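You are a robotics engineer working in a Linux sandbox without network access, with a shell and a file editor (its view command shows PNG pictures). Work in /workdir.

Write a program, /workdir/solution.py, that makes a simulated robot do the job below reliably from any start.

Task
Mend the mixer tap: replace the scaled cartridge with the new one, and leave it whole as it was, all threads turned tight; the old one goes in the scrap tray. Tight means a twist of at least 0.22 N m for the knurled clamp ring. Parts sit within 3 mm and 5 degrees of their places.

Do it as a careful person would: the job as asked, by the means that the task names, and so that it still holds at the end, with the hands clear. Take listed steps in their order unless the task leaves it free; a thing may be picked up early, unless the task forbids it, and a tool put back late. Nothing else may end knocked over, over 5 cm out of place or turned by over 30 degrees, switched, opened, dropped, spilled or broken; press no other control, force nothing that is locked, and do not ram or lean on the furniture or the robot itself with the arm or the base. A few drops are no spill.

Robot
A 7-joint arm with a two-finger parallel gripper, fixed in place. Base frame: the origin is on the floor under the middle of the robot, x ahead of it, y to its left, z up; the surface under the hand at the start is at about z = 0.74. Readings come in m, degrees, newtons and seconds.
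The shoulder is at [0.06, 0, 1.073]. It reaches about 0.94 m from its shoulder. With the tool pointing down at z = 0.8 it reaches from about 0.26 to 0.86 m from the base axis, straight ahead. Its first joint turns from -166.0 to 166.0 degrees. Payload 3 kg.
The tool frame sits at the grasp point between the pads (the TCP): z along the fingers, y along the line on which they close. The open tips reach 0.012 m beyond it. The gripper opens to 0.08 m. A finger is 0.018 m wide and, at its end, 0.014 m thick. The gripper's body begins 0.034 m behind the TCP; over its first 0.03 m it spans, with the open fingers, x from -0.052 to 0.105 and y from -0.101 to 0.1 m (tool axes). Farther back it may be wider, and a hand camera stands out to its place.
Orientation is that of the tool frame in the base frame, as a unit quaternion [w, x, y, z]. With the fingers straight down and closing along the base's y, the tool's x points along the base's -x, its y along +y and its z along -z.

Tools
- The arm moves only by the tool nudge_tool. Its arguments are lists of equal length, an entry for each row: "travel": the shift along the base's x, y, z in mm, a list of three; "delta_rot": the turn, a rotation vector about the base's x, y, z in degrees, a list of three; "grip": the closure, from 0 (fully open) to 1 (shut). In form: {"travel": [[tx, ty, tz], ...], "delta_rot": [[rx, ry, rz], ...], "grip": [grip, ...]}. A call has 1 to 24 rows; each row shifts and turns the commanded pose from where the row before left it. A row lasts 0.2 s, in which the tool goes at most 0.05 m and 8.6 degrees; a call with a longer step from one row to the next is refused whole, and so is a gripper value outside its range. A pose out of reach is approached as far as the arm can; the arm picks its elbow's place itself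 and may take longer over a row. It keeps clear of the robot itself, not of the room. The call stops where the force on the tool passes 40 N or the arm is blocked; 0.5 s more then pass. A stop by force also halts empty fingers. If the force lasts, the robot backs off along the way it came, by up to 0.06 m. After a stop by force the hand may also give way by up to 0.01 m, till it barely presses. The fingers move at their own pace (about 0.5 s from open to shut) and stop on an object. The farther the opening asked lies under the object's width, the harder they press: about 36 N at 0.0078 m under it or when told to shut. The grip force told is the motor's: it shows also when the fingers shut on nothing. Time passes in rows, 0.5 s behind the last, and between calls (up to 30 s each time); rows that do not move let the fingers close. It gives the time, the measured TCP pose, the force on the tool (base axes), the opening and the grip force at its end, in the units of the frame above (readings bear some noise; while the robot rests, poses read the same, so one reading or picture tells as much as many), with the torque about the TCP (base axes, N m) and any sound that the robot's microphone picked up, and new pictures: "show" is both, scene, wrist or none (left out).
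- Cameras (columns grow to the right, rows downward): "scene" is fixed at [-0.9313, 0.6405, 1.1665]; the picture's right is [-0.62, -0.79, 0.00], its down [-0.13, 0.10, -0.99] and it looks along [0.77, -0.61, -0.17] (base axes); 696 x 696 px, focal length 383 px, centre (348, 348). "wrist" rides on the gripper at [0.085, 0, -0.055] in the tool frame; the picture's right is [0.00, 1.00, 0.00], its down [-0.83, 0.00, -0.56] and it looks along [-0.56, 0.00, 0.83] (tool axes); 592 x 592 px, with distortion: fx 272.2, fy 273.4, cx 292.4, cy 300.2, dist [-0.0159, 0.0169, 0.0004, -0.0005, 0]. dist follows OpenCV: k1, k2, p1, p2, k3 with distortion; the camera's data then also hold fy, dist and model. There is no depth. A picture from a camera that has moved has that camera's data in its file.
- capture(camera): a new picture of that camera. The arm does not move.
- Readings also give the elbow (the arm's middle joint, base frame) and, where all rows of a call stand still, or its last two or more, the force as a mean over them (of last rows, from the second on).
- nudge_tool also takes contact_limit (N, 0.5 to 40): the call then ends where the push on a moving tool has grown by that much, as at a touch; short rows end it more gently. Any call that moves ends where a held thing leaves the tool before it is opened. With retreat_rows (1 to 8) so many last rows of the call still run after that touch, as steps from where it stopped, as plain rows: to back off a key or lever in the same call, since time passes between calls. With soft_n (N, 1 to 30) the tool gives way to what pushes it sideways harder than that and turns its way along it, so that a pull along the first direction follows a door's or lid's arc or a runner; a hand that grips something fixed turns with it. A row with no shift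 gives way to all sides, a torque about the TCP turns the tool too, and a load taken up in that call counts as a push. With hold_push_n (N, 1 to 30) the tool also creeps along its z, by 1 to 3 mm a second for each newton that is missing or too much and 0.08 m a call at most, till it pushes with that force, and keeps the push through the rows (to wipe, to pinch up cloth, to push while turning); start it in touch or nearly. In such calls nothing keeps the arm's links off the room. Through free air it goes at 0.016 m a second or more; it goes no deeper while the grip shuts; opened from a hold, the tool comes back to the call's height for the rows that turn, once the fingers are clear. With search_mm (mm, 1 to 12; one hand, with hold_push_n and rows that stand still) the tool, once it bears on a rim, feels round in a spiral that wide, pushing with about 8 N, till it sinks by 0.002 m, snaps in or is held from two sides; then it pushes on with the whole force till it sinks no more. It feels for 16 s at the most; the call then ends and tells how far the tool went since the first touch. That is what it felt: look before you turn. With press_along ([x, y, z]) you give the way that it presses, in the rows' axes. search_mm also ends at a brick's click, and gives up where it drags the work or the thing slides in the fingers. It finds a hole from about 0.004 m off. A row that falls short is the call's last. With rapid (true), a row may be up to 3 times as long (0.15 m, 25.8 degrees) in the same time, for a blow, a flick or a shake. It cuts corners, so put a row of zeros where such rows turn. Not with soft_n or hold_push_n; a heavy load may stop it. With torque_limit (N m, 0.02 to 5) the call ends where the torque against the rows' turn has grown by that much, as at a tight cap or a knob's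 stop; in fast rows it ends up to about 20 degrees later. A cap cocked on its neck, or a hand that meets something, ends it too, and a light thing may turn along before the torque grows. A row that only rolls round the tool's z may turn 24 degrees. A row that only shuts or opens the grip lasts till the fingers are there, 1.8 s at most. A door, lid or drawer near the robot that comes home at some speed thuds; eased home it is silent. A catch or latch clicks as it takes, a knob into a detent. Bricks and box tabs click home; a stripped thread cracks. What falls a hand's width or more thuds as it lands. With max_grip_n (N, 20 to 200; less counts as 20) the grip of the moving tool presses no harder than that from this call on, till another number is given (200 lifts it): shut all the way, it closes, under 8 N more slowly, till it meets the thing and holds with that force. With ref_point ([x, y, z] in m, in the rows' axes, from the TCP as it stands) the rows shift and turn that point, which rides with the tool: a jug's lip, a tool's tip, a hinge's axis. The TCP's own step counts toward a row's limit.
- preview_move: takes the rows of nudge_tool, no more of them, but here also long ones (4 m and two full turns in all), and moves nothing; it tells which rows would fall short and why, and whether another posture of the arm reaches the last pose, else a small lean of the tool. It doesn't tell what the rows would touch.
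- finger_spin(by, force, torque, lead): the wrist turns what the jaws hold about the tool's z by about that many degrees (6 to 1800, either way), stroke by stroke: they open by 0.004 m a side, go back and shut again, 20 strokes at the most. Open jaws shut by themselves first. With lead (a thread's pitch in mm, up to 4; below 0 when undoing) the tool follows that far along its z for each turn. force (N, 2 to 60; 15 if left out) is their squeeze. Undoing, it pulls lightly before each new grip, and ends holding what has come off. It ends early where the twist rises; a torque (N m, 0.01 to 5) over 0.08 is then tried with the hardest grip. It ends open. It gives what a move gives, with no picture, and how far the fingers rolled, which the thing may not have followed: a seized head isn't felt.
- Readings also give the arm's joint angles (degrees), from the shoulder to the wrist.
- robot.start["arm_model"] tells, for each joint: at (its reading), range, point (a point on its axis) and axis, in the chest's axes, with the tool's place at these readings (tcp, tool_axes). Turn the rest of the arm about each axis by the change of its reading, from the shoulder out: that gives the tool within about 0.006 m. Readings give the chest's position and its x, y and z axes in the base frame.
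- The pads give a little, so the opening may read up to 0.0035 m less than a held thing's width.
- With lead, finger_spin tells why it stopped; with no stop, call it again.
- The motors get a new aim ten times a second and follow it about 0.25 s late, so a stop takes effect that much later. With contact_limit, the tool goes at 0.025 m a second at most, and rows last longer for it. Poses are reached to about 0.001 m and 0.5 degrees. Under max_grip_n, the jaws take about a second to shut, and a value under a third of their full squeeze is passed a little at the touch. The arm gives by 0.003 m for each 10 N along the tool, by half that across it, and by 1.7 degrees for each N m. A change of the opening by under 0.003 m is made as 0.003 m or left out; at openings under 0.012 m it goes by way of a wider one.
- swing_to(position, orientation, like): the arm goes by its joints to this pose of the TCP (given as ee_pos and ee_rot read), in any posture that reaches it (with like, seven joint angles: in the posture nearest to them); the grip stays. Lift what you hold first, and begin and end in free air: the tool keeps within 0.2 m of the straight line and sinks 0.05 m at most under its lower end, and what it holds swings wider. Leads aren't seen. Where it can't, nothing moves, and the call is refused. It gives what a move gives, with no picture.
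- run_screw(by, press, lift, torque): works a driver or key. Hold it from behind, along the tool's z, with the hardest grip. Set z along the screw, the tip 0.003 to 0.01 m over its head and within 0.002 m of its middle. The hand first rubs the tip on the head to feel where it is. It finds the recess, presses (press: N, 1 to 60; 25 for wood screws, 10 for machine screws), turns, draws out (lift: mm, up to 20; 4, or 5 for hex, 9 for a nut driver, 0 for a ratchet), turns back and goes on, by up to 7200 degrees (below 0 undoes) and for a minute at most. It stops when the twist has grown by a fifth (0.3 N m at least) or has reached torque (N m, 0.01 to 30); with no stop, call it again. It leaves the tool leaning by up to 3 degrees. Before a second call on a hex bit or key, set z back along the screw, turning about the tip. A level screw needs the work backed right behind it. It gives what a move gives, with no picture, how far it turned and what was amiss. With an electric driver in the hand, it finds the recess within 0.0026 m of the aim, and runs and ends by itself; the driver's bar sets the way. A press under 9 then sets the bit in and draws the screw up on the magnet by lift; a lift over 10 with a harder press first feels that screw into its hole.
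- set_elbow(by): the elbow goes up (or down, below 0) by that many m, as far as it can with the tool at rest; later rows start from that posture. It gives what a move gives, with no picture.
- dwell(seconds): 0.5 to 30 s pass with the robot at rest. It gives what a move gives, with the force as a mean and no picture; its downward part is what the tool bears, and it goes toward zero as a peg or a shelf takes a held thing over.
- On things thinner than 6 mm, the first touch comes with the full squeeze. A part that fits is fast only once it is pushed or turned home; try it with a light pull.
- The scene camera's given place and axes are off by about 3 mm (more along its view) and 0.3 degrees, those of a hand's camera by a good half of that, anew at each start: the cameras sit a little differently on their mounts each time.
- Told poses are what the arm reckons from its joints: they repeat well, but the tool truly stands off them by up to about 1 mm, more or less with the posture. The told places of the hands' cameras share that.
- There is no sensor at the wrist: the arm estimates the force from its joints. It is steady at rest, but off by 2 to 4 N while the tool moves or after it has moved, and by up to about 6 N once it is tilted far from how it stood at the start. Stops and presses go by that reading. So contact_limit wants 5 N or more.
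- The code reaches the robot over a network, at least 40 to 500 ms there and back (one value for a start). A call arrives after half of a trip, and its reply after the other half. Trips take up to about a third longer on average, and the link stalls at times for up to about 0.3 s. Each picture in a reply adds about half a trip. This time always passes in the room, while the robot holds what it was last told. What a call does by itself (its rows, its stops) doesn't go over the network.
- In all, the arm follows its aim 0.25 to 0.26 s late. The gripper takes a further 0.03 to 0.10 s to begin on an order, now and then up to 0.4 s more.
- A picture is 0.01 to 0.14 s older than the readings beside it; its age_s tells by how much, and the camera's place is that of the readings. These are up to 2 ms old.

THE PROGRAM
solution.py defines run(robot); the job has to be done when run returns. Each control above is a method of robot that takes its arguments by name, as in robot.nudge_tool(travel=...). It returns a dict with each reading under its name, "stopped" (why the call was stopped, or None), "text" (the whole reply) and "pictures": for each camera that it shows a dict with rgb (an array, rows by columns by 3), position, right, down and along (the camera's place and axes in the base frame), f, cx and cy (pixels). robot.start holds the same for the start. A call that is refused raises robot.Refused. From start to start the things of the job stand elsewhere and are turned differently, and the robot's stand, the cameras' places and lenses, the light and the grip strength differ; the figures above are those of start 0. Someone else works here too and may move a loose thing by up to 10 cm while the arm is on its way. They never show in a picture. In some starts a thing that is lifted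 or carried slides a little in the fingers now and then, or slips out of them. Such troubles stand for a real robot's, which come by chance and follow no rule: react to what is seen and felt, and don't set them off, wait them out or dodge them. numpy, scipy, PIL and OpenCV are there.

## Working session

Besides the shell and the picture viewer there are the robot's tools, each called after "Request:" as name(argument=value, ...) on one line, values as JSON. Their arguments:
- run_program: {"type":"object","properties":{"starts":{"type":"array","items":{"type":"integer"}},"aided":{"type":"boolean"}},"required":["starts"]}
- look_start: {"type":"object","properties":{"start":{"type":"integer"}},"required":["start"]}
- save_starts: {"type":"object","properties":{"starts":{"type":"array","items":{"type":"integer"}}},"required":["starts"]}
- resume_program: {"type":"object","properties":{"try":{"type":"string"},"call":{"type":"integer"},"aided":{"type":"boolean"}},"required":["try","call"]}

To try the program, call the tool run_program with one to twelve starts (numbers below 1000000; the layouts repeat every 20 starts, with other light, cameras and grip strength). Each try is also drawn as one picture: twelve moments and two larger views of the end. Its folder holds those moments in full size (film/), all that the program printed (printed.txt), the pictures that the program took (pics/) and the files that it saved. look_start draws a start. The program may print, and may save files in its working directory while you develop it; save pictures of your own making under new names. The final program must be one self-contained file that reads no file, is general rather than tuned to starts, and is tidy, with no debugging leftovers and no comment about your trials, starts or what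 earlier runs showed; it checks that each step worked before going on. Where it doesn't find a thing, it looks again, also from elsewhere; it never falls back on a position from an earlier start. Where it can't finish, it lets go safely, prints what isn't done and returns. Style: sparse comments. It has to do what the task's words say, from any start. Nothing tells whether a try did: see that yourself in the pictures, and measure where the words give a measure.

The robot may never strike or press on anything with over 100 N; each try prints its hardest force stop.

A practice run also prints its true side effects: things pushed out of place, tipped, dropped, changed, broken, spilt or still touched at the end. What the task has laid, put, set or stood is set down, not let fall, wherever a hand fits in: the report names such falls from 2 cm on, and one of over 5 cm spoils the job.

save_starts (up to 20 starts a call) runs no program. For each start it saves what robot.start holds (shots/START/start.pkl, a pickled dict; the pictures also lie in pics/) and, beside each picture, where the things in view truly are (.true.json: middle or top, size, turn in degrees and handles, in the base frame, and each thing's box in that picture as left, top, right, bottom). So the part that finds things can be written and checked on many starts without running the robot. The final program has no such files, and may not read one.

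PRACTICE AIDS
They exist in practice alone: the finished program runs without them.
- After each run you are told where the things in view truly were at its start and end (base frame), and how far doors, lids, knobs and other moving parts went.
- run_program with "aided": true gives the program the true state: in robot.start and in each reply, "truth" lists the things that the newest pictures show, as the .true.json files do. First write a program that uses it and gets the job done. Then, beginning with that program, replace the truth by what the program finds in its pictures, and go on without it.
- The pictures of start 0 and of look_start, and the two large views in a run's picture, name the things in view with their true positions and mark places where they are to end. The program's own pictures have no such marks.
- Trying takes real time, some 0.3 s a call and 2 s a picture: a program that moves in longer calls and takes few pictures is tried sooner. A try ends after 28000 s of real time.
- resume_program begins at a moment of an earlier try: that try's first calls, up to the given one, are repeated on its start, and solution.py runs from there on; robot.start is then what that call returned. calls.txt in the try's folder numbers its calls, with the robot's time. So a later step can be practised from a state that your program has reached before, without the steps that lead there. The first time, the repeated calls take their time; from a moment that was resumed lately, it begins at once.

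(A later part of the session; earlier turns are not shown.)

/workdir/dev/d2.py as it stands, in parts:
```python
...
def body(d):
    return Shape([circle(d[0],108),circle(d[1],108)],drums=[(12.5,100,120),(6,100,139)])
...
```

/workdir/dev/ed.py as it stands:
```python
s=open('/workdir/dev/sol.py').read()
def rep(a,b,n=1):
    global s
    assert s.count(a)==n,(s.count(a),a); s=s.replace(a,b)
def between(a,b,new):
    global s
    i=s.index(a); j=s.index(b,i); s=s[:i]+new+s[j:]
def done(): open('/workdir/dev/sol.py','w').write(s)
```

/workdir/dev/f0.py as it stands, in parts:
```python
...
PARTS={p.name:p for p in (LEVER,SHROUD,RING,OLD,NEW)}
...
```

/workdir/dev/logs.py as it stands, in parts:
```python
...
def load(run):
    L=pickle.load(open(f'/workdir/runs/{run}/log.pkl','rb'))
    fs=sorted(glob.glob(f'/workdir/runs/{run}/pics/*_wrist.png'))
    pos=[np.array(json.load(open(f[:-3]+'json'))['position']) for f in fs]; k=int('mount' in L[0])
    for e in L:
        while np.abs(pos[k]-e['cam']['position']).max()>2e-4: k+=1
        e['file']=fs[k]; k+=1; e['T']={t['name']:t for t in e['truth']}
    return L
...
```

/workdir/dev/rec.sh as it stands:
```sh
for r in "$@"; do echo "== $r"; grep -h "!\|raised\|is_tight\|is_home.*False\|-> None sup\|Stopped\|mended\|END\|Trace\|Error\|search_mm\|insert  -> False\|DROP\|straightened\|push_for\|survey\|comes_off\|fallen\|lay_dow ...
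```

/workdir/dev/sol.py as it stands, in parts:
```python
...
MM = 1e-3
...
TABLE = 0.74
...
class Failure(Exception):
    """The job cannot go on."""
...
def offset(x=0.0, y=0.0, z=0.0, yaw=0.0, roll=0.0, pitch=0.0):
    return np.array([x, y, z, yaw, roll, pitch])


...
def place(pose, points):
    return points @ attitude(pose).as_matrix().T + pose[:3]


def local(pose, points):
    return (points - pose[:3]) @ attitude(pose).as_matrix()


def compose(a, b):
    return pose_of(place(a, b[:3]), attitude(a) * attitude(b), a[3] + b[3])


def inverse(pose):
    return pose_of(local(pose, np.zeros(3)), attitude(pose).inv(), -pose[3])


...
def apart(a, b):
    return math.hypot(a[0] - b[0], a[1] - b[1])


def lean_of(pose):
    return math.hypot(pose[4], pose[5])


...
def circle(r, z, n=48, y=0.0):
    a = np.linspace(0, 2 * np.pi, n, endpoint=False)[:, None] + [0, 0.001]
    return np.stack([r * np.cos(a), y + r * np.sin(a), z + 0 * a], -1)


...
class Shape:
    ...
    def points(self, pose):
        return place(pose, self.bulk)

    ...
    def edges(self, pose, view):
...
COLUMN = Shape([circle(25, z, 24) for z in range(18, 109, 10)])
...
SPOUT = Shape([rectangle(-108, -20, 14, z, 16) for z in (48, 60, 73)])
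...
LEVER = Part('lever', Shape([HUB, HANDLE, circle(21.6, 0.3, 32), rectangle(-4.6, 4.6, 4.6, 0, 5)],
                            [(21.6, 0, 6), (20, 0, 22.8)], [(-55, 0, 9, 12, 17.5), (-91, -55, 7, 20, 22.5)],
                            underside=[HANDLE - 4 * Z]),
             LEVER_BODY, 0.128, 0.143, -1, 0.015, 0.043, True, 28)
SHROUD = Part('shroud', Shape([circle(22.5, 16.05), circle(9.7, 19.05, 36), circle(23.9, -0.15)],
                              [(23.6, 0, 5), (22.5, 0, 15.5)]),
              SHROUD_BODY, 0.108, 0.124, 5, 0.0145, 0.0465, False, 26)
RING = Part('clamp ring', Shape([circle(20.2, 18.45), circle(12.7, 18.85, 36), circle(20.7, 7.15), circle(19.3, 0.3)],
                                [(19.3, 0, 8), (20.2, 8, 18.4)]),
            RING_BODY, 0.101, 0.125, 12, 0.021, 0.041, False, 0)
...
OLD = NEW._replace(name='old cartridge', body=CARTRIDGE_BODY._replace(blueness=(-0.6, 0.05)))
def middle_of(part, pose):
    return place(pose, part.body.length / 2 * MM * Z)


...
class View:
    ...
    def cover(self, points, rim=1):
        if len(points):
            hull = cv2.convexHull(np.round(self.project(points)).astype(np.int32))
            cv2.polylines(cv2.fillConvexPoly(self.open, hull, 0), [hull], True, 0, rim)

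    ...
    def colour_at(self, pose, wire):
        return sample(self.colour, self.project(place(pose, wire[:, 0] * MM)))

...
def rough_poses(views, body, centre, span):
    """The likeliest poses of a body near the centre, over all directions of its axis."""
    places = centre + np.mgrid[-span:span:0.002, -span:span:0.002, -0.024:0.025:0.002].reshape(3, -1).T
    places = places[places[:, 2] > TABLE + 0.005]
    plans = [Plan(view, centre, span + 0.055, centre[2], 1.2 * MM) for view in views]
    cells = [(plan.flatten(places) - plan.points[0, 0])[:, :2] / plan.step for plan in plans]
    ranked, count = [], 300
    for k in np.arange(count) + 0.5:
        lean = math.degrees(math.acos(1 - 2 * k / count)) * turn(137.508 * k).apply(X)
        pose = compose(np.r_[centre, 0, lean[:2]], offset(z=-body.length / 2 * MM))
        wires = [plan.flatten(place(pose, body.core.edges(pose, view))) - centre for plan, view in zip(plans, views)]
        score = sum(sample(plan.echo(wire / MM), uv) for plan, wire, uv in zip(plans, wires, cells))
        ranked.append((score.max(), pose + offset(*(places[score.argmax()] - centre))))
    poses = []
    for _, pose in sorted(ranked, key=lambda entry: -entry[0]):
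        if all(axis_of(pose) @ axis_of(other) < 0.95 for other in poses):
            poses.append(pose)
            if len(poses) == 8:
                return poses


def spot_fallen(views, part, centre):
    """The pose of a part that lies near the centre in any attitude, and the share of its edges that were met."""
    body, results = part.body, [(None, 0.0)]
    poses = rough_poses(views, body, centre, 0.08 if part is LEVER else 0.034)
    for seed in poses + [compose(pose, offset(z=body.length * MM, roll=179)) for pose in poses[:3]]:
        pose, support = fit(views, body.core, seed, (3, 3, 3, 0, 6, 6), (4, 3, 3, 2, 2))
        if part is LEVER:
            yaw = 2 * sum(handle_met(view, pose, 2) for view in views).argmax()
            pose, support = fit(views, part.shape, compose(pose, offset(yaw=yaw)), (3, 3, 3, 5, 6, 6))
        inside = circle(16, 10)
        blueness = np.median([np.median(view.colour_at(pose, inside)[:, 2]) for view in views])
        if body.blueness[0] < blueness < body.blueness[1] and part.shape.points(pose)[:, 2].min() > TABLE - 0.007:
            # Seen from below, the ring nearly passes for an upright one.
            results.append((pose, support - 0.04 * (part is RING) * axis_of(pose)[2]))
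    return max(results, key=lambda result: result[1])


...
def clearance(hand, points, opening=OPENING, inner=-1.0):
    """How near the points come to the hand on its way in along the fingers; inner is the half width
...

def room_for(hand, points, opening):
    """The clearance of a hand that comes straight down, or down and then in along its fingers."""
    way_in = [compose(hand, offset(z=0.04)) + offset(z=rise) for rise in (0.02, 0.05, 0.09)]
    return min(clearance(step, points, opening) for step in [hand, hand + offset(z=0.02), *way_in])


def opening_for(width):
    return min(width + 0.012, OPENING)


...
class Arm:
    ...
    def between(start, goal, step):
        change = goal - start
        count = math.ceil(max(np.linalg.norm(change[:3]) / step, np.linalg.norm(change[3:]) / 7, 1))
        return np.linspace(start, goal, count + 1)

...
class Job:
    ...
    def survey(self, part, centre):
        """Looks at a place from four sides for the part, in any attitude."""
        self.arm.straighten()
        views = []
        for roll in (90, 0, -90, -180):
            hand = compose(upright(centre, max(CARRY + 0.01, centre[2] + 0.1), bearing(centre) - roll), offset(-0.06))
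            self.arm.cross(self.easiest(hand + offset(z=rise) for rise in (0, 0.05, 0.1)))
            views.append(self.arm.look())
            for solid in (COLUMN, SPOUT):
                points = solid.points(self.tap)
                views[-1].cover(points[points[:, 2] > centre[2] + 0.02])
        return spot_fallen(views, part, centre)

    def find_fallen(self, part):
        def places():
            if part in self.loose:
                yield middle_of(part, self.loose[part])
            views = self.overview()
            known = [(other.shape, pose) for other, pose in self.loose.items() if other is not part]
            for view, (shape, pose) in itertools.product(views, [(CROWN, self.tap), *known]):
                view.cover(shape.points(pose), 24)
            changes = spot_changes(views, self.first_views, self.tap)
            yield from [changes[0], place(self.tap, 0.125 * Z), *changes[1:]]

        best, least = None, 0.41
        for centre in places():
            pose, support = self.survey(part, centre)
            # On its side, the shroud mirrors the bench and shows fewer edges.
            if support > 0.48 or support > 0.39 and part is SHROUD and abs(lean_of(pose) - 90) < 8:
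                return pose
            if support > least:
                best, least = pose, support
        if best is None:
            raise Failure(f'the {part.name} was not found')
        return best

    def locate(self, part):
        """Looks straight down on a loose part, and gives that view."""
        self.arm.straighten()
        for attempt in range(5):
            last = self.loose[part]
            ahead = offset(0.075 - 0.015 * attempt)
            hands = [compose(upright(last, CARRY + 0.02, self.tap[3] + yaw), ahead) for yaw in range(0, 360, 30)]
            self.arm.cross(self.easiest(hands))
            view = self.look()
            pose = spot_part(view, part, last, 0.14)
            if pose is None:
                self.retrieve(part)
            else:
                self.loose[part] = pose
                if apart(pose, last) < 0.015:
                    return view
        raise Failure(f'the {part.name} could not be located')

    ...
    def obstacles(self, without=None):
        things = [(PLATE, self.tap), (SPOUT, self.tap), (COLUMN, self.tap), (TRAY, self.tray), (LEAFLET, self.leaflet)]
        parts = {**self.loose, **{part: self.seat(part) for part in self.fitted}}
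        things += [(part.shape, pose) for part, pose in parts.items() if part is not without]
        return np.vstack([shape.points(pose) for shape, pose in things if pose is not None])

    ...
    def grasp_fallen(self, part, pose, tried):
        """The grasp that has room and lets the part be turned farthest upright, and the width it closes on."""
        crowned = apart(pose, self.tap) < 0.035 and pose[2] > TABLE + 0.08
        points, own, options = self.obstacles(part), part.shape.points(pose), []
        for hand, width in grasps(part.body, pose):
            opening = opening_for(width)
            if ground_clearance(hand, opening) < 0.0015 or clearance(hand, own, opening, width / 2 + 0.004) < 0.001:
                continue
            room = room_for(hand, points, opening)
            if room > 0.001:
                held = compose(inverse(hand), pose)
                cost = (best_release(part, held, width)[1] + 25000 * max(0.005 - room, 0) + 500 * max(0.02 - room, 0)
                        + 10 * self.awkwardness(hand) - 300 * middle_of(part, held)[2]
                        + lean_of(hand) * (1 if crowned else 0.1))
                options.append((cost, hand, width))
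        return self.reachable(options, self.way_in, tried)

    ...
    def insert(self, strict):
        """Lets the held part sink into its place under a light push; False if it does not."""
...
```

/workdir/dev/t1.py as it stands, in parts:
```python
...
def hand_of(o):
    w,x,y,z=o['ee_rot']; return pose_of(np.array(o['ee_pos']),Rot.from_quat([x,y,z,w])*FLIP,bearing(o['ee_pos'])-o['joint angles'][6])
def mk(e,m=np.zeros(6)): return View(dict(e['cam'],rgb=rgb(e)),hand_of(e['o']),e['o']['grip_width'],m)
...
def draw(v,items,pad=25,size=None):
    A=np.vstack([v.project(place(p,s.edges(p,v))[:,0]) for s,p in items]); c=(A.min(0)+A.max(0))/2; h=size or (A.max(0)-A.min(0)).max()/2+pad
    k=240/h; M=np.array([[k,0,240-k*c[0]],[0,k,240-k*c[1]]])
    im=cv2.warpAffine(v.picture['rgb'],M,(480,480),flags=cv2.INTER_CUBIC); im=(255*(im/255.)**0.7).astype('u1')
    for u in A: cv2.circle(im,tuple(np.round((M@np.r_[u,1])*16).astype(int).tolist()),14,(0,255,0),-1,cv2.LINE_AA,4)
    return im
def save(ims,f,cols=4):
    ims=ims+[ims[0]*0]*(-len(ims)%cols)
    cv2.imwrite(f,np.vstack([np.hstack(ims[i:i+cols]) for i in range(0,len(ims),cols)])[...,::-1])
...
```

```bash
cd /workdir; sh dev/rec.sh 025_start20 025_start25 025_start26 025_start27 | grep -v "comes_off\|torque grew\|is_tight" | cut -c1-190
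```

```text
== 025_start20
  55.7   ! None thud  [606.3 134.0 927.7 y35.6 -1.3 -1.6] [1.0, 1.0, -0.2]
  55.7   DROP lever
  55.7  take_off raised Lost() w 0.08
  61.5  on_tap lever -> None sup 0.20 #15 tap [652.6 319.5 740.2 y45.0 0.0 0.0]
  84.3   survey lever at [-110  -65   15] -> [-100  -62   13] lean 1 sup 0.74 #21 TRUE [-134  -55   15] tilt 0
 104.8    grasp_fallen lever [625.9 205.4 740.7 y35.3 0.6 0.5] list0 -> ([626.0 205.2 759.7 y80.2 28.2 -4.3] 0.0430) 
 114.5    shut_on 0.0430 -> None w 0.0434 gf 28.5 J [11.2, 38.7, 7.3, 115.3, 59.5, 24.9, -118.4] hand [625.8 205.0 759.2 y80.2 28.5 -4.5] lean 29 F [-0.4, 0.3, 0.6]
 117.2    measure_fallen  -> None [-8.8 -0.1 -15.9 y-44.9 -0.1 26.2]sup 0.67 #23 lean 2 TRUE [-151  -72   51] tilt 0
 117.2    take_fallen lever [626.0 205.2 759.7 y80.2 28.2 -4.3] 0.0430 -> None held [-8.8 -0.1 -15.9 y-44.9 -0.1 26.2] #23
 123.0    measure_fallen  -> None [-8.7 -0.5 -16.2 y-44.8 -0.6 26.7]sup 0.69 #24 lean 1 TRUE [-189 -130   35] tilt 3
 126.5    ! stopped in row 9: the force on the tool changed by as much as was aske None  [645.0 99.8 759.6 y50.1 20.5 -16.6] [0.4, -0.5, 0.9]
 126.5    lay_down view -> None J [8.4, 37.5, 3.9, 117.9, 74.8, 14.8, -110.7] hand [645.0 99.8 759.6 y50.1 20.5 -16.6] lean 26 F [0.4, -0.5, 0.9] part lean 0 low 1.2
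 148.9   survey lever at [-161 -150   13] -> [-162 -150   12] lean 2 sup 0.72 #28 TRUE [-190 -130   15] tilt 0
 177.3   ! None thud  [366.7 334.5 926.6 y36.8 4.6 5.1] [1.3, 0.4, -1.0]
 177.3   DROP shroud
 177.3  take_off raised Lost() w 0.0797
 184.7  on_tap shroud -> None sup 0.27 #32 tap [652.3 319.1 740.2 y45.1 0.0 0.0]
 208.1   survey shroud at [-35  55  15] -> [-43  46  26] lean 1 sup 0.75 #38 TRUE [-44  47  25] tilt 0
 217.6    grasp_fallen shroud [589.1 321.0 756.6 y-0.0 -0.3 -1.1] list0 -> ([586.6 322.3 777.0 y329.9 -14.3 -25.3] 0.0465) 
 230.2    shut_on 0.0465 -> None w 0.0468 gf 28.5 J [39.8, 37.7, -6.8, 113.7, -56.3, 26.5, 116.0] hand [586.8 321.9 777.5 y-30.3 -14.3 -25.3] lean 29 F [2.5, 2.3, 1.7]
 233.0    measure_fallen  -> None [-9.3 0.3 -18.9 y30.2 -0.1 29.4]sup 0.66 #40 lean 1 TRUE [-49  66  60] tilt 0
 233.0    take_fallen shroud [586.6 322.3 777.0 y329.9 -14.3 -25.3] 0.0465 -> None held [-9.3 0.3 -18.9 y30.2 -0.1 29.4] #40
 238.7    measure_fallen  -> None [-9.8 0.6 -19.0 y30.2 -0.2 30.2]sup 0.62 #41 lean 0 TRUE [-159   73   29] tilt 1
 242.3    ! stopped in row 9: the force on the tool changed by as much as was aske None  [486.1 258.5 761.4 y-25.0 -12.7 -27.9] [0.5, 1.2, 2.0]
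 242.3    lay_down view -> None J [84.9, 42.5, -48.0, 140.1, -31.7, -1.8, 105.1] hand [486.1 258.5 761.4 y-25.0 -12.7 -27.9] lean 31 F [0.5, 1.2, 2.0] part lean 0 low -0.3
 256.3   straightened [130.9, 15.2, -93.2, 147.1, -32.4, 23.0, 93.2] -> [33.6, -15.3, -0.4, 128.0, -0.2, 67.3, -0.1] 
 272.4   survey shroud at [-159   74    9] -> [-159   73   10] lean 1 sup 0.70 #45 TRUE [-159   73    9] tilt 0
 463.5   ! None thud  [528.6 146.2 927.0 y69.9 -11.7 10.6] [1.5, 2.5, 0.0]
 463.5   DROP clamp ring
 463.5  pick raised Lost() w 0.08
 469.2  on_tap clamp ring -> None sup 0.35 #73 tap [652.4 319.2 740.2 y45.0 0.0 0.0]
 486.8   survey clamp ring at [-210  -26   11] -> [-230  -35   10] lean 0 sup 0.80 #77 TRUE [-231  -35   10] tilt 0
 508.2   ! stopped in row 3: the held thing left the tool; the commanded pose is  None  [542.0 168.1 819.3 y80.9 0.0 0.2] [-1.3, 0.8, -0.1]
 508.2   align raised Lost() w 0.0
 508.2  insert raised Lost() w 0.0
 514.5  on_tap clamp ring -> None sup 0.36 #82 tap [652.6 319.1 740.2 y45.1 0.0 0.0]
 532.0   survey clamp ring at [-231  -35   10] -> [-205  -53   11] lean 0 sup 0.80 #86 TRUE [-206  -53   10] tilt 0
 545.6   straightened [117.7, -54.1, -93.8, 125.3, -61.4, 67.5, -140.0] -> [15.7, -15.3, 0.4, 128.1, 0.0, 67.2, 0.0] 
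The tap is mended.
END t=749 pics=122
== 025_start25
 202.1   DROP old cartridge
 202.1  take_off raised Lost() w 0.0799
 205.3  on_tap old cartridge -> None sup 0.35 #33 tap [212.4 -616.5 740.2 y315.1 0.0 0.0]
 230.2   survey old cartridge at [-270 -360   15] -> [-281 -392   37] lean 148 sup 0.19 #39 TRUE [  7 -12 126] tilt 46
 254.4   survey old cartridge at [  0   0 125] -> [  7 -13 126] lean 47 sup 0.56 #43 TRUE [  7 -12 126] tilt 46
 264.3    grasp_fallen old cartridge [215.5 -607.1 842.7 y-1.1 45.3 -13.3] list0 -> ([205.7 -640.1 879.7 y253.8 -0.9 0.0] 0.0240) 
 277.3    measure_fallen  -> None [-37.0 0.4 -35.7 y104.4 1.3 50.1]sup 0.56 #45 lean 50 TRUE [  6 -12 165] tilt 46
 277.3    take_fallen old cartridge [205.7 -640.1 879.7 y253.8 -0.9 0.0] 0.0240 -> None held [-37.0 0.4 -35.7 y104.4 1.3 50.1] #45
 285.1    measure_fallen  -> None [-32.3 0.8 -39.5 y104.4 2.0 45.9]sup 0.58 #46 lean 5 TRUE [-207   26   53] tilt 4
 288.5    ! stopped in row 9: the force on the tool changed by as much as was aske None  [79.3 -450.4 791.8 y-9.7 -8.6 -45.1] [2.4, -0.4, 0.4]
 288.5    lay_down view -> None J [-146.8, 32.7, 46.1, 140.7, 52.0, 29.4, -144.1] hand [79.3 -450.4 791.8 y-9.7 -8.6 -45.1] lean 46 F [2.4, -0.4, 0.4] part lean 1 low 2.9
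 313.5   survey old cartridge at [-207   27   35] -> [-210   24   34] lean 0 sup 0.64 #50 TRUE [-210   25   34] tilt 0
 373.3   ! None thud  [211.6 -616.9 926.4 y-74.4 3.7 4.5] [-1.9, 0.9, -0.6]
 373.3   DROP new cartridge
 373.3  pick raised Lost() w 0.0799
 377.2  on_tap new cartridge -> None sup 0.24 #61 tap [212.4 -616.7 740.2 y315.0 0.0 0.0]
 394.4   survey new cartridge at [-107  318   38] -> False sup 0.00 #65 TRUE [-113  153   23] tilt 78
 426.1   survey new cartridge at [-110  150   15] -> [-112  152   23] lean 81 sup 0.64 #71 TRUE [-113  153   23] tilt 78
 436.6    grasp_fallen new cartridge [257.2 -458.9 757.6 y-4.5 -69.7 -41.0] list0 -> ([248.0 -444.0 765.3 y299.3 -5.3 -8.6] 0.0355) 
 444.9    shut_on 0.0355 -> None w 0.0338 gf 33.8 J [-61.7, 26.7, 0.1, 139.6, 46.3, 6.7, -46.7] hand [247.6 -443.8 764.9 y-60.6 -5.6 -8.6] lean 10 F [0.4, 0.2, -0.9]
 447.6    measure_fallen  -> None [16.3 -1.1 -10.5 y59.4 -0.8 -70.2]sup 0.68 #73 lean 79 TRUE [-119  151   62] tilt 79
 447.6    take_fallen new cartridge [248.0 -444.0 765.3 y299.3 -5.3 -8.6] 0.0355 -> None held [16.3 -1.1 -10.5 y59.4 -0.8 -70.2] #73
 455.2    measure_fallen  -> None [13.7 -0.6 -10.6 y59.5 -0.5 -70.1]sup 0.69 #74 lean 14 TRUE [-217  245   56] tilt 13
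 457.8    ! stopped in row 4: the force on the tool changed by as much as was aske None  [243.2 -292.4 769.8 y-5.7 5.3 55.6] [-1.6, 1.7, 1.3]
 457.8    lay_down view -> None J [-11.3, 35.1, -29.2, 134.1, -15.9, 62.7, -23.7] hand [243.2 -292.4 769.8 y-5.7 5.3 55.6] lean 56 F [-1.6, 1.7, 1.3] part lean 14 low 10.3
 482.5   survey new cartridge at [-215  245   45] -> [-218  254   37] lean 24 sup 0.69 #78 TRUE [-219  255   37] tilt 24
 492.2    grasp_fallen new cartridge [242.7 -296.4 745.7 y0.6 -22.6 -8.2] list0 -> ([241.6 -291.5 765.8 y298.8 18.3 15.1] 0.0355) 
 502.5    shut_on 0.0355 -> None w 0.0340 gf 33.9 J [-6.2, 27.3, -43.8, 147.3, 29.0, 40.7, -16.2] hand [241.7 -291.7 766.2 y-61.2 18.1 14.9] lean 23 F [-2.4, 0.7, -0.5]
 505.3    measure_fallen  -> None [10.6 -0.0 -15.7 y60.8 2.1 -47.6]sup 0.61 #80 lean 24 TRUE [-203  252   74] tilt 24
 505.3    take_fallen new cartridge [241.6 -291.5 765.8 y298.8 18.3 15.1] 0.0355 -> None held [10.6 -0.0 -15.7 y60.8 2.1 -47.6] #80
 513.5    measure_fallen  -> None [10.7 0.6 -14.7 y60.8 2.1 -47.9]sup 0.70 #81 lean 2 TRUE [-209   79   51] tilt 1
 516.8    ! stopped in row 8: the force on the tool changed by as much as was aske None  [117.3 -415.0 760.3 y-164.9 12.6 -47.2] [1.7, -1.6, 0.8]
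 516.8    lay_down view -> None J [-53.0, 41.0, -43.0, 131.6, 76.1, 78.2, 9.8] hand [117.3 -415.0 760.3 y-164.9 12.6 -47.2] lean 49 F [1.7, -1.6, 0.8] part lean 2 low 4.0
 538.2   survey new cartridge at [-209   79   36] -> [-208   79   33] lean 1 sup 0.73 #85 TRUE [-207   81   34] tilt 0
 552.0   straightened [9.6, -41.7, -89.8, 136.5, -52.2, 57.7, -143.5] -> [-79.2, -15.2, -2.3, 128.0, -0.6, 67.2, 0.3] 
 610.2   DROP clamp ring
 610.2  pick raised Lost() w 0.0799
 615.1  on_tap clamp ring -> None sup 0.39 #98 tap [212.5 -616.8 740.2 y315.0 0.0 0.0]
 633.8   survey clamp ring at [-211 -252    9] -> [-203 -254   10] lean 0 sup 0.80 #102 TRUE [-202 -254   10] tilt 0
 814.9   DROP lever
 814.9  pick raised Lost() w 0.0799
 817.4  on_tap lever -> None sup 0.23 #133 tap [212.6 -616.8 740.2 y315.1 0.0 0.0]
 834.4   survey lever at [-159  150   12] -> [-174  243   32] lean 105 sup 0.20 #137 TRUE [-22 163  15] tilt 0
 876.9   survey lever at [-20 135  15] -> [-20 127  12] lean 1 sup 0.69 #143 TRUE [-22 163  15] tilt 0
 937.3  DROP twist [-0.33, 0.09, 1.0]
The tap is mended.
END t=944 pics=152
== 025_start26
  68.0   DROP lever
  68.0  take_off raised Lost() w 0.0799
 267.2   DROP old cartridge
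 267.2  take_off raised Lost() w 0.0799
 374.9   press 10 4 search_mm=3 -> None F [-6.1, -7.4, 9.4] [0.9 0.1 70.1 y-359.4 0.4 0.5]
 433.4   ! stopped in row 4: it sank and bears again, or is held from two sides;  None  [687.1 143.2 866.5 y44.9 -1.3 0.3] [1.7, -0.1, 1.4]
 433.4   press 10 4 search_mm=3 -> None F [1.7, -0.1, 1.4] [0.2 -0.2 104.9 y0.6 -0.5 -0.4]
 611.4   DROP lever
 611.4  pick raised Lost() w 0.0799
 615.6  on_tap lever -> None sup 0.23 #77 tap [685.9 143.0 740.3 y44.4 0.0 0.0]
 636.5   survey lever at [-191  124   12] -> [-108  152   28] lean 61 sup 0.32 #81 TRUE [-67 189  16] tilt 21
 682.4   survey lever at [-55 195  15] -> [-36 201  22] lean 20 sup 0.73 #87 TRUE [-67 189  16] tilt 21
 704.9    grasp_fallen lever [523.6 262.8 751.4 y62.6 6.7 -19.0] list0 -> ([518.8 261.6 767.5 y406.7 -2.1 -10.8] 0.0430) 
 718.5    shut_on 0.0430 -> None w 0.0432 gf 43.7 J [83.3, 44.2, -43.5, 129.0, 63.4, 21.0, -56.9] hand [518.2 261.8 767.7 y46.6 -2.1 -11.1] lean 11 F [0.0, -0.6, 0.3]
 722.0    measure_fallen  -> None [4.3 0.9 -17.9 y15.1 0.8 -12.3]sup 0.76 #89 lean 20 TRUE [-72 195  55] tilt 20
 722.0    take_fallen lever [518.8 261.6 767.5 y406.7 -2.1 -10.8] 0.0430 -> None held [4.3 0.9 -17.9 y15.1 0.8 -12.3] #89
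 731.2    measure_fallen  -> None [3.5 0.4 -17.5 y15.0 0.6 -12.5]sup 0.59 #90 lean 1 TRUE [-193  111   35] tilt 0
 735.8    ! stopped in row 9: the force on the tool changed by as much as was aske None  [502.0 102.9 757.9 y9.3 -1.9 11.8] [1.0, 0.5, 1.5]
 735.8    lay_down view -> None J [71.9, 46.1, -53.1, 131.3, 56.8, 48.0, -34.6] hand [502.0 102.9 757.9 y9.3 -1.9 11.8] lean 12 F [1.0, 0.5, 1.5] part lean 1 low -0.0
 750.5   straightened [94.5, 31.3, -83.5, 132.9, 35.5, 62.2, -22.8] -> [13.9, -15.4, -0.9, 128.2, 0.1, 67.1, 0.0] 
 770.1   survey lever at [-159  100   12] -> [-161  101   12] lean 1 sup 0.75 #94 TRUE [-193  112   15] tilt 0
The tap is mended.
END t=841 pics=102
== 025_start27
 103.0   DROP shroud
 103.0  take_off raised Lost() w 0.0796
 238.1   ! None thud  [639.5 25.3 926.2 y154.1 10.0 10.7] [0.0, 0.6, -0.4]
 238.1   DROP clamp ring
 238.1  take_off raised Lost() w 0.0799
 249.6  on_tap clamp ring -> None sup 0.40 #32 tap [617.0 284.7 740.4 y44.9 0.0 0.0]
 279.2   survey clamp ring at [-85 -80  15] -> [-81 -80  10] lean 1 sup 0.81 #38 TRUE [-82 -79  10] tilt 0
 289.7    grasp_fallen clamp ring [616.2 170.9 740.7 y-0.1 -0.2 -0.8] list0 -> ([616.2 170.2 756.7 y104.9 7.6 1.3] 0.0410) 
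 302.1    shut_on 0.0410 -> None w 0.0403 gf 33.9 J [17.5, 37.0, -0.7, 117.6, 19.5, 25.8, -105.4] hand [616.6 170.5 756.6 y104.7 7.8 1.4] lean 8 F [-1.2, 1.2, 2.9]
 305.6    measure_fallen  -> None [-3.4 -0.4 -15.1 y-104.9 0.2 7.2]sup 0.81 #40 lean 1 TRUE [-84 -85  49] tilt 1
 305.6    take_fallen clamp ring [616.2 170.2 756.7 y104.9 7.6 1.3] 0.0410 -> None held [-3.4 -0.4 -15.1 y-104.9 0.2 7.2] #40
 313.6    measure_fallen  -> None [-3.2 -0.3 -15.5 y-104.8 -0.1 7.2]sup 0.82 #41 lean 1 TRUE [-211   25   29] tilt 0
 318.1    ! stopped in row 9: the force on the tool changed by as much as was aske None  [450.5 153.7 756.7 y89.6 7.9 0.4] [1.5, 0.4, 0.5]
 318.1    lay_down view -> None J [18.0, 23.1, 7.1, 148.3, 38.2, 7.3, -103.0] hand [450.5 153.7 756.7 y89.6 7.9 0.4] lean 8 F [1.5, 0.4, 0.5] part lean 1 low 1.0
 345.7   survey clamp ring at [-211   24   10] -> [-210   25   10] lean 0 sup 0.82 #45 TRUE [-211   25   10] tilt 0
 366.2   DROP old cartridge
 366.2  take_off raised Lost() w 0.0799
 370.9  on_tap old cartridge -> None sup 0.38 #47 tap [617.0 284.8 740.4 y45.1 0.0 0.0]
 400.2   survey old cartridge at [-270   95   15] -> [-248   77   37] lean 120 sup 0.22 #53 
 416.5   straightened [102.7, -46.9, -77.3, 150.3, -56.2, 59.2, -139.7] -> [27.8, -15.4, 0.4, 128.3, 0.1, 67.0, -0.3] 
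 435.9   survey old cartridge at [  0   0 125] -> [-10  -8 128] lean 35 sup 0.60 #57 TRUE [-11  -8 128] tilt 34
 447.8    grasp_fallen old cartridge [619.3 291.5 840.9 y-0.1 34.7 -5.4] list0 -> ([615.1 264.7 879.4 y76.0 3.7 2.7] 0.0240) 
 463.2    measure_fallen  -> None [23.7 -0.1 -41.0 y-74.8 0.8 -30.9]sup 0.65 #59 lean 34 TRUE [-12 -12 167] tilt 34
 463.2    take_fallen old cartridge [615.1 264.7 879.4 y76.0 3.7 2.7] 0.0240 -> None held [23.7 -0.1 -41.0 y-74.8 0.8 -30.9] #59
 472.4    measure_fallen  -> None [22.9 0.0 -41.4 y-75.0 0.1 -29.8]sup 0.63 #60 lean 0 TRUE [-211 -150   53] tilt 1
 476.6    ! stopped in row 8: the force on the tool changed by as much as was aske None  [576.3 30.2 788.1 y59.9 -24.7 15.3] [-0.4, 0.7, -0.6]
 476.6    lay_down view -> None J [4.2, 32.5, 5.0, 117.0, -30.3, 54.8, -27.9] hand [576.3 30.2 788.1 y59.9 -24.7 15.3] lean 29 F [-0.4, 0.7, -0.6] part lean 1 low 2.5
 503.5   survey old cartridge at [-210 -151   34] -> [-209 -151   34] lean 0 sup 0.67 #64 TRUE [-210 -150   34] tilt 0
 513.3   spot_part old cartridge [576.4 31.0 740.5 y-0.0 0.0 0.0] 0.1400 -> None sup 0.40 #65
 534.4    survey old cartridge at [-208 -150   34] -> [-209 -151   34] lean 0 sup 0.67 #69 TRUE [-210 -150   34] tilt 0
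 604.2   ! None thud  [617.6 284.5 926.8 y94.5 1.8 5.8] [1.2, -1.1, 0.1]
 604.2   DROP new cartridge
 604.2  pick raised Lost() w 0.0799
 610.3  on_tap new cartridge -> None sup 0.25 #80 tap [617.1 284.8 740.4 y44.9 0.0 0.0]
 631.0   survey new cartridge at [-85 358  34] -> False sup 0.00 #84 TRUE [-72 282  22] tilt 90
 669.1   survey new cartridge at [-60 250  15] -> [-70 281  22] lean 94 sup 0.63 #90 TRUE [-72 282  22] tilt 90
 682.5    grasp_fallen new cartridge [397.9 417.3 764.2 y4.0 -48.7 -80.2] list0 -> ([381.0 428.0 767.1 y330.1 -23.2 -29.0] 0.0355) 
 695.5    shut_on 0.0355 -> None w 0.0342 gf 33.3 J [108.5, 48.4, -45.3, 123.0, -4.7, 32.5, 104.5] hand [380.4 428.2 767.1 y-29.6 -23.1 -29.0] lean 37 F [0.7, -1.6, -0.8]
 698.9    measure_fallen  -> None [13.2 0.5 -15.0 y30.1 0.4 -55.3]sup 0.82 #92 lean 92 TRUE [-73 305  54] tilt 90
 698.9    take_fallen new cartridge [381.0 428.0 767.1 y330.1 -23.2 -29.0] 0.0355 -> None held [13.2 0.5 -15.0 y30.1 0.4 -55.3] #92
 709.8    measure_fallen  -> None [10.7 -0.5 -15.3 y29.9 0.1 -53.1]sup 0.82 #93 lean 1 TRUE [-213  245   52] tilt 1
 713.8    ! stopped in row 8: the force on the tool changed by as much as was aske None  [290.7 314.0 760.8 y95.1 -51.6 -4.4] [-2.4, 1.6, -1.7]
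 713.8    lay_down view -> None J [84.8, 37.3, -19.8, 123.9, -13.2, 67.2, -20.9] hand [290.7 314.0 760.8 y95.1 -51.6 -4.4] lean 52 F [-2.4, 1.6, -1.7] part lean 1 low 4.6
 742.7   survey new cartridge at [-214  246   37] -> [-214  247   34] lean 0 sup 0.73 #97 TRUE [-213  247   34] tilt 0
 760.0   straightened [137.0, -42.7, -84.3, 142.4, -53.4, 57.5, -142.2] -> [51.7, -15.3, 1.1, 128.1, 0.6, 67.1, -0.5] 
 850.1   ! None thud  [618.3 284.7 926.9 y19.9 -11.9 11.0] [0.9, 0.6, 0.5]
 850.1   DROP clamp ring
 850.1  pick raised Lost() w 0.0799
 855.5  on_tap clamp ring -> None sup 0.42 #111 tap [617.0 284.6 740.4 y44.9 0.0 0.0]
 877.1   survey clamp ring at [-210   26   10] -> [-209   20   10] lean 1 sup 0.82 #115 TRUE [-209   21   10] tilt 0
 894.7   straightened [114.3, -62.8, -86.5, 134.6, -67.9, 73.4, -135.1] -> [20.7, -15.4, 0.8, 128.2, 0.1, 67.1, -0.3] 
 946.1   ! stopped in row 4: it sank and bears again, or is held from two sides;  None  [616.1 283.7 867.1 y44.8 -0.6 0.5] [2.6, 4.3, -2.9]
 946.1   press 10 4 search_mm=3 -> None F [2.6, 4.3, -2.9] [0.1 0.1 105.1 y359.6 0.1 -0.5]
1059.0   ! None thud  [617.3 285.3 926.8 y45.0 -10.1 10.5] [2.2, 2.1, -0.4]
1059.0   DROP shroud
1059.0  pick raised Lost() w 0.0799
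1063.8  on_tap shroud -> None sup 0.29 #134 tap [616.8 284.5 740.4 y44.9 0.0 0.0]
1085.7   survey shroud at [-210  -50    9] -> [-164  -50   29] lean 90 sup 0.24 #138 TRUE [-151  -37    9] tilt 0
1122.3   survey shroud at [-155  -40   15] -> [-150  -37    9] lean 1 sup 0.72 #144 TRUE [-151  -37    9] tilt 0
1134.5    grasp_fallen shroud [536.8 153.1 740.1 y0.2 1.2 -0.9] list0 -> ([536.5 150.3 760.4 y90.4 29.2 -0.7] 0.0465) 
1147.2    shut_on 0.0465 -> None w 0.0464 gf 33.9 J [33.1, 30.9, -18.6, 130.5, 77.6, 37.6, -143.6] hand [535.9 149.9 760.8 y90.3 28.8 -0.4] lean 29 F [0.2, -1.3, -0.1]
1150.6    measure_fallen  -> None [-7.2 -0.6 -19.4 y-90.2 0.8 29.1]sup 0.68 #146 lean 0 TRUE [-164  -50   44] tilt 1
1150.6    take_fallen shroud [536.5 150.3 760.4 y90.4 29.2 -0.7] 0.0465 -> None held [-7.2 -0.6 -19.4 y-90.2 0.8 29.1] #146
1159.5    measure_fallen  -> None [-7.6 -0.2 -19.4 y-90.1 0.2 29.5]sup 0.63 #147 lean 2 TRUE [-208 -124   30] tilt 1
1164.0    ! stopped in row 9: the force on the tool changed by as much as was aske None  [556.4 47.8 760.7 y54.8 23.6 -15.8] [1.8, -0.2, 1.5]
1164.0    lay_down view -> None J [28.5, 30.9, -22.4, 132.7, 96.3, 31.1, -135.0] hand [556.4 47.8 760.7 y54.8 23.6 -15.8] lean 28 F [1.8, -0.2, 1.5] part lean 1 low -0.7
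1191.0   survey shroud at [-207 -125    9] -> [-207 -125    9] lean 0 sup 0.72 #151 TRUE [-207 -125    9] tilt 0
1238.0   DROP over seat shroud
1238.0  insert raised Lost() w 0.0796
The tap is mended.
END t=1347 pics=176
```

```bash
cd /workdir; sh dev/rec.sh 025_start29 025_start30 025_start35 | grep -v "comes_off\|torque grew\|is_tight\|measure_fallen\|take_fallen" | cut -c1-170
```

```text
== 025_start29
 177.0   ! None thud  [528.0 159.2 927.4 y162.7 -10.9 -11.3] [-0.7, 1.5, -0.9]
 177.0   DROP clamp ring
 177.0  take_off raised Lost() w 0.0795
 186.0  on_tap clamp ring -> None sup 0.44 #30 tap [757.2 212.6 740.4 y44.9 0.0 0.0]
 209.8   survey clamp ring at [-160   20   15] -> [-160   16    9] lean 1 sup 0.81 #36 TRUE [-160   16   10] tilt 0
 218.5    grasp_fallen clamp ring [632.5 110.5 739.8 y-72.7 -0.6 -0.3] list0 -> ([632.4 110.7 757.8 y62.4 24.2 -13.3] 0.0410) 
 227.8    shut_on 0.0410 -> None w 0.0408 gf 27.9 J [-11.1, 38.8, 23.0, 121.8, 53.5, 10.2, -109.2] hand [632.5 111.0 758.7 y62.5 23.9 -12.9] lean 27 F [0.9, 1.2, -0.6]
 239.4    ! stopped in row 9: the force on the tool changed by as much as was aske None  [626.6 46.2 758.7 y59.8 23.1 -13.5] [0.4, 1.1, -0.5]
 239.4    lay_down view -> None J [-17.4, 37.3, 22.2, 123.7, 53.3, 12.5, -112.2] hand [626.6 46.2 758.7 y59.8 23.1 -13.5] lean 27 F [0.4, 1.1, -0.5] part lean 1 low 0.8
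 262.5   survey clamp ring at [-212  -26   10] -> [-211  -26    9] lean 1 sup 0.78 #43 TRUE [-210  -26   10] tilt 0
 313.1   ! None thud  [756.5 212.9 926.8 y45.1 5.6 3.7] [-0.2, 0.1, -2.2]
 313.1   DROP new cartridge
 313.1  pick raised Lost() w 0.0798
 316.3  on_tap new cartridge -> None sup 0.30 #52 tap [757.1 212.8 740.4 y44.9 0.0 0.0]
 333.3   survey new cartridge at [-116  339   34] -> False sup 0.00 #56 TRUE [-89 236  21] tilt 90
 364.0   survey new cartridge at [-85 220  15] -> [-88 235  21] lean 94 sup 0.62 #62 TRUE [-89 236  21] tilt 90
 374.8    grasp_fallen new cartridge [561.0 306.3 763.3 y4.2 -29.9 -89.0] list0 -> ([542.3 313.2 766.1 y343.5 -18.4 -32.9] 0.0355) 
 384.8    shut_on 0.0355 -> None w 0.0340 gf 27.9 J [63.1, 38.8, -26.6, 121.1, -61.8, 22.4, 117.8] hand [541.8 313.3 766.6 y-16.5 -18.6 -32.9] lean 38 F [-1.1, 1.1, -1.6]
 398.9    ! stopped in row 6: the force on the tool changed by as much as was aske None  [432.8 241.7 764.2 y69.3 -49.7 16.8] [-2.5, -0.9, 1.0]
 398.9    lay_down view -> None J [38.8, 41.4, 3.7, 110.0, -25.2, 79.1, -10.1] hand [432.8 241.7 764.2 y69.3 -49.7 16.8] lean 53 F [-2.5, -0.9, 1.0] part lean 1 low 8.0
 423.2   survey new cartridge at [-215  248   40] -> [-211  246   33] lean 0 sup 0.71 #69 TRUE [-210  245   34] tilt 0
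 457.9   DROP over seat new cartridge
 457.9  insert raised Lost() w 0.08
 619.7   ! None thud  [756.7 213.3 927.5 y45.1 -2.9 10.7] [-0.8, 0.6, 0.3]
 619.7   DROP shroud
 619.7  pick raised Lost() w 0.08
 623.2  on_tap shroud -> None sup 0.29 #103 tap [757.4 212.9 740.4 y45.2 0.0 0.0]
 641.0   survey shroud at [-190  126   10] -> [-161  144   37] lean 58 sup 0.12 #107 TRUE [-119   81    9] tilt 0
 671.7   survey shroud at [-120   75   15] -> [-120   80    8] lean 2 sup 0.69 #113 TRUE [-119   81    9] tilt 0
 681.5    grasp_fallen shroud [616.1 184.4 739.1 y0.2 1.2 -1.3] list0 -> ([615.0 184.2 760.1 y345.1 -0.8 -9.0] 0.0465) 
 691.8    shut_on 0.0465 -> None w 0.0471 gf 28.2 J [66.5, 50.3, -43.5, 117.3, 63.9, 29.1, -6.7] hand [615.5 184.5 760.3 y-15.0 -0.9 -9.1] lean 9 F [-0.3, 0.7, 1.0]
 705.0    ! stopped in row 9: the force on the tool changed by as much as was aske None  [538.7 133.3 761.0 y-9.8 -1.6 -9.8] [-1.1, 0.8, 0.8]
 705.0    lay_down view -> None J [67.9, 40.9, -40.8, 133.2, 72.1, 19.2, -23.8] hand [538.7 133.3 761.0 y-9.8 -1.6 -9.8] lean 10 F [-1.1, 0.8, 0.8] part lean 2 low 0.5
 718.5   straightened [106.3, 25.1, -85.9, 142.6, 39.0, 32.6, -0.2] -> [15.6, -15.3, 0.4, 128.0, -0.1, 67.4, 0.1] 
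 734.6   survey shroud at [-210   98   10] -> [-210   98    8] lean 1 sup 0.70 #120 TRUE [-210   98    9] tilt 0
 805.9   DROP over seat lever
 805.9  insert raised Lost() w 0.08
 840.5  DROP twist [0.16, 0.14, 0.38]
The tap is mended.
END t=847 pics=143
== 025_start30
 219.3   DROP clamp ring
 219.3  take_off raised Lost() w 0.0794
 379.8   ! None thud  [653.4 178.4 926.4 y44.8 9.2 -2.9] [0.7, 0.5, -0.4]
 379.8   DROP clamp ring
 379.8  pick raised Lost() w 0.0794
 384.0  on_tap clamp ring -> None sup 0.32 #58 tap [652.6 178.4 740.2 y44.9 0.0 0.0]
 403.7   survey clamp ring at [-210  249   11] -> False sup 0.00 #62 TRUE [-36  61  26] tilt 0
 425.9   straightened [117.9, -35.1, -105.6, 102.4, -36.1, 70.8, -22.3] -> [-0.2, -15.3, -0.3, 128.1, 0.1, 67.4, -0.1] 
 443.7   survey clamp ring at [-30  60  15] -> [-35  61  25] lean 1 sup 0.69 #68 TRUE [-36  61  26] tilt 0
 454.4    grasp_fallen clamp ring [585.1 196.9 755.6 y0.0 -0.6 -0.3] list0 -> ([583.6 197.9 778.3 y330.1 -9.5 -15.9] 0.0410) 
 470.0    shut_on 0.0410 -> None w 0.0406 gf 29.1 J [-4.9, 34.4, 24.1, 123.7, -70.3, 28.1, 108.2] hand [583.0 196.9 778.1 y-29.8 -9.6 -15.8] lean 18 F [0.6, 0.2, 0.6]
 486.2    ! stopped in row 9: the force on the tool changed by as much as was aske None  [327.3 205.6 761.8 y-45.0 -13.2 -12.7] [0.7, 0.4, 0.1]
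 486.2    lay_down view -> None J [96.8, 25.8, -45.5, 163.5, -3.2, 1.2, 102.0] hand [327.3 205.6 761.8 y-45.0 -13.2 -12.7] lean 18 F [0.7, 0.4, 0.1] part lean 0 low 0.5
 491.6    ! None None OUT OF REACH [318.2 214.6 877.5 y-45.0 -13.2 -12.7] [0.8, 0.0, -0.1]
 492.6   ! None None OUT OF REACH [318.4 214.6 877.5 y-45.0 -13.2 -12.7] [0.9, -0.2, -0.1]
 493.5   ! None None OUT OF REACH [319.0 215.4 878.5 y-44.6 -13.2 -12.9] [1.2, -1.1, -0.1]
 498.0   straightened [163.5, 28.4, -105.4, 166.8, 21.0, 26.9, 81.1] -> [40.0, -15.4, -0.3, 128.2, 0.1, 67.1, -0.2] 
 516.5   survey clamp ring at [-210  248   10] -> [-210  248    9] lean 1 sup 0.76 #75 TRUE [-211  248   10] tilt 0
 531.2   straightened [112.7, -51.7, -77.7, 150.4, -59.5, 62.6, -137.9] -> [36.6, -15.4, 0.8, 128.2, 0.2, 67.2, -0.3] 
 566.3   DROP over seat clamp ring
 566.3  insert raised Lost() w 0.0797
 620.6   ! stopped in row 4: it sank and bears again, or is held from two sides;  None  [651.6 177.6 866.5 y45.0 -0.5 0.0] [2.0, 2.2, 0.9]
 620.6   press 10 4 search_mm=3 -> None F [2.0, 2.2, 0.9] [0.8 -0.3 105.0 y0.1 -0.5 -0.8]
 722.9   DROP shroud
 722.9  pick raised Lost() w 0.08
 728.1  on_tap shroud -> None sup 0.29 #102 tap [652.6 178.3 740.2 y44.6 0.0 0.0]
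 748.3   survey shroud at [-190  124    9] -> [-191  124    8] lean 1 sup 0.63 #106 TRUE [-193  124    9] tilt 0
 837.4   DROP over seat lever
 837.4  insert raised Lost() w 0.08
 870.7  DROP twist [-0.13, 0.1, 0.5]
The tap is mended.
END t=878 pics=128
== 025_start35
  84.3   DROP shroud
  84.3  take_off raised Lost() w 0.0797
 221.5   ! None thud  [721.5 85.3 926.6 y45.2 -7.0 10.3] [0.4, 0.6, 0.2]
 221.5   DROP old cartridge
 221.5  take_off raised Lost() w 0.0799
 225.9  on_tap old cartridge -> None sup 0.31 #35 tap [616.7 284.1 739.4 y45.0 0.0 0.0]
 250.3   survey old cartridge at [-120 -135   15] -> [-122 -135   18] lean 92 sup 0.65 #41 TRUE [-122 -135   18] tilt 90
 259.4    grasp_fallen old cartridge [656.9 116.9 758.6 y3.1 39.4 -82.6] list0 -> ([613.6 95.6 762.1 y24.7 12.9 -10.0] 0.0240) 
 267.3    shut_on 0.0240 -> None w 0.0241 gf 25.4 J [15.5, 34.0, -2.3, 125.0, 54.3, 13.5, -63.1] hand [613.0 95.3 761.9 y24.6 12.6 -10.2] lean 16 F [-0.2, -0.1, -0.3]
 284.7    ! stopped in row 7: the force on the tool changed by as much as was aske None  [291.9 313.0 791.7 y159.7 -21.4 -60.0] [-1.5, 0.0, 0.6]
 284.7    lay_down view -> None J [66.8, 25.5, 8.7, 144.6, -81.7, 68.7, -9.9] hand [291.9 313.0 791.7 y159.7 -21.4 -60.0] lean 64 F [-1.5, 0.0, 0.6] part lean 9 low 6.0
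 311.6   survey old cartridge at [-208  248   41] -> [-211  253   35] lean 0 sup 0.68 #48 TRUE [-210  254   35] tilt 0
 424.3   ! None thud  [616.8 282.4 928.2 y44.7 -8.3 -10.1] [0.5, 0.2, 0.2]
 424.3   DROP clamp ring
 424.3  pick raised Lost() w 0.08
 427.8  on_tap clamp ring -> None sup 0.37 #67 tap [616.8 283.8 739.4 y45.1 0.0 0.0]
 446.4   survey clamp ring at [-209 -226    9] -> False sup 0.00 #71 TRUE [-101 -112   22] tilt 78
 476.4   survey clamp ring at [-100 -115   15] -> [-102 -113   21] lean 80 sup 0.71 #77 TRUE [-101 -112   22] tilt 78
 486.6    grasp_fallen clamp ring [633.3 128.0 759.0 y128.7 -36.0 -71.0] list0 -> ([615.2 136.4 766.7 y149.2 -5.1 -27.4] 0.0410) 
 498.0    shut_on 0.0410 -> None w 0.0414 gf 24.9 J [47.9, 43.5, -39.4, 128.0, -49.6, -14.3, -75.0] hand [614.8 136.3 767.6 y148.9 -5.3 -27.6] lean 28 F [0.0, -0.3, -0.3]
 513.8    ! stopped in row 9: the force on the tool changed by as much as was aske None  [342.3 330.9 765.8 y160.8 11.5 33.0] [1.4, -0.5, 0.2]
 513.8    lay_down view -> None J [8.0, 31.7, 30.9, 134.9, 20.9, 39.3, -141.8] hand [342.3 330.9 765.8 y160.8 11.5 33.0] lean 35 F [1.4, -0.5, 0.2] part lean 16 low -0.2
 540.4   survey clamp ring at [-161  227   14] -> [-161  226   10] lean 1 sup 0.81 #84 TRUE [-160  227   11] tilt 0
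The tap is mended.
END t=747 pics=117
```

```bash
cd /workdir; cat > /tmp/e.py <<'EOF'
import sys; sys.path.insert(0,'dev')
from ed import *
rep('''def room_for(hand, points, opening):''','''def room_for(hand, points, opening, inner=-1.0):''')
rep("return min(clearance(step, points, opening) for step in [hand, hand + offset(z=0.02), *way_in])",
    "return min(clearance(step, points, opening, inner) for step in [hand, hand + offset(z=0.02), *way_in])")
rep("room = room_for(hand, points, opening)\n","room = room_for(hand, points, opening, width / 2)\n")
rep("""    places = centre + np.mgrid[-span:span:0.002, -span:span:0.002, -0.024:0.025:0.002].reshape(3, -1).T
""","""    top = 0.025 + body.length / 5 * MM
    places = centre + np.mgrid[-span:span:0.002, -span:span:0.002, -0.024:top:0.002].reshape(3, -1).T
""")
rep('''def spot_fallen(views, part, centre):
    """The pose of a part that lies near the centre in any attitude, and the share of its edges that were met."""''',
'''def spot_fallen(views, part, centre, top):
    """The pose of a part that lies near the centre in any attitude, and the share of its edges that were met;
    top is the middle of the tap's top."""''')
rep("""        inside = circle(16, 10)
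        blueness = np.median([np.median(view.colour_at(pose, inside)[:, 2]) for view in views])
        if body.blueness[0] < blueness < body.blueness[1] and part.shape.points(pose)[:, 2].min() > TABLE - 0.007:
""","""        blueness = np.median([np.median(view.colour_at(pose, circle(16, 10))[:, 2]) for view in views])
        middle, lowest = middle_of(part, pose), part.shape.points(pose)[:, 2].min()
        buried = lowest < TABLE - 0.007 or apart(middle, top) < 0.028 and middle[2] < top[2]
        if body.blueness[0] < blueness < body.blueness[1] and not buried:
""")
rep("""        return spot_fallen(views, part, centre)
""","""        height = 0.127 if SHROUD in self.fitted else 0.118 if RING in self.fitted else 0.108
        return spot_fallen(views, part, centre, place(self.tap, height * Z))
""")
between("        best, least = None, 0.41\n","    def locate(self, part):",'''        doubtful = []
        for centre in places():
            pose, support = self.survey(part, centre)
            # On its side, the shroud mirrors the bench and shows fewer edges.
            if support > 0.48 or support > 0.39 and part is SHROUD and abs(lean_of(pose) - 90) < 8:
                return pose
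            if support > 0.3:
                doubtful.append((support, middle_of(part, pose)))
        for _, centre in sorted(doubtful, key=lambda entry: -entry[0])[:3]:
            pose, support = self.survey(part, centre)
            if support > 0.41:
                return pose
        raise Failure(f'the {part.name} was not found')

''')
done()
EOF
python3 /tmp/e.py
cat > dev/h1.py <<'EOF'
from f0 import *
import sol
def job_at(L,n,fitted):
    e=L[n-1]; j=Job.__new__(Job)
    class A:
        def reaches(s,*a): return True
        pose=hand_of(e['o'])
        def route(s,g): return [g]
    j.arm=A(); j.tap=e['tap']; j.tray=e['tray']; j.loose={PARTS[k]:v for k,v in e['loose'].items()}; j.leaflet=None; j.fitted=fitted; return j
def resurvey(run,n,part,c,fitted):
    L=load(run); j=job_at(L,n,fitted); centre=place(j.tap,np.array(c)*MM); views=[mk(e,e['mount']) for e in L[n-4:n]]
    for v in views:
        for solid in (COLUMN,SPOUT):
            p=solid.points(j.tap); v.cover(p[p[:,2]>centre[2]+0.02])
    height = 0.127 if SHROUD in fitted else 0.118 if RING in fitted else 0.108
    t0=time.time(); q,s=spot_fallen(views,part,centre,place(j.tap,height*Z))
    print(run,part.name,q is not None and (np.round(local(j.tap,middle_of(part,q))*1000),round(lean_of(q))),'sup %.2f'%s,'%.0fs'%(time.time()-t0))
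    return j,q,views
if __name__=='__main__':
    j,q,v=resurvey('025_start24',44,OLD,[-5,-60,15],[]); g=j.grasp_fallen(OLD,q,[]); print(g and (g[0],lean_of(g[0])))
    j,q,v=resurvey('025_start22',58,RING,[0,0,125],[OLD]); g=j.grasp_fallen(RING,q,[]); print(g and (compose(inverse(j.tap),g[0])*[1e3,1e3,1e3,1,1,1],g[1],room_for(g[0],j.obstacles(RING),opening_for(g[1]),g[1]/2)))
    save([draw(x,[(RING.body.core,q)],40) for x in v],'/tmp/a.png')
    resurvey('025_start31',26,LEVER,[0,0,125],[OLD,RING,SHROUD]); resurvey('025_start31',38,LEVER,[-15,-10,15],[OLD,RING,SHROUD])
EOF
OMP_NUM_THREADS=1 python3 dev/h1.py
```

```text
025_start24 old cartridge (array([ -8., -66.,  33.]), 163) sup 0.41 5s
(array([   0.41,    0.52,    0.79, -132.44,  -12.2 ,   34.47]), 36.56363164047394)
025_start22 clamp ring (array([  1.,   3., 123.]), 23) sup 0.69 5s
(array([  2.69,   5.69, 130.83,  60.33,  -0.15,  -1.18]), 0.041, np.float64(0.008507631580857215))
025_start31 lever (array([ 34.,  39., 118.]), 55) sup 0.24 13s
025_start31 lever False sup 0.00 17s
```

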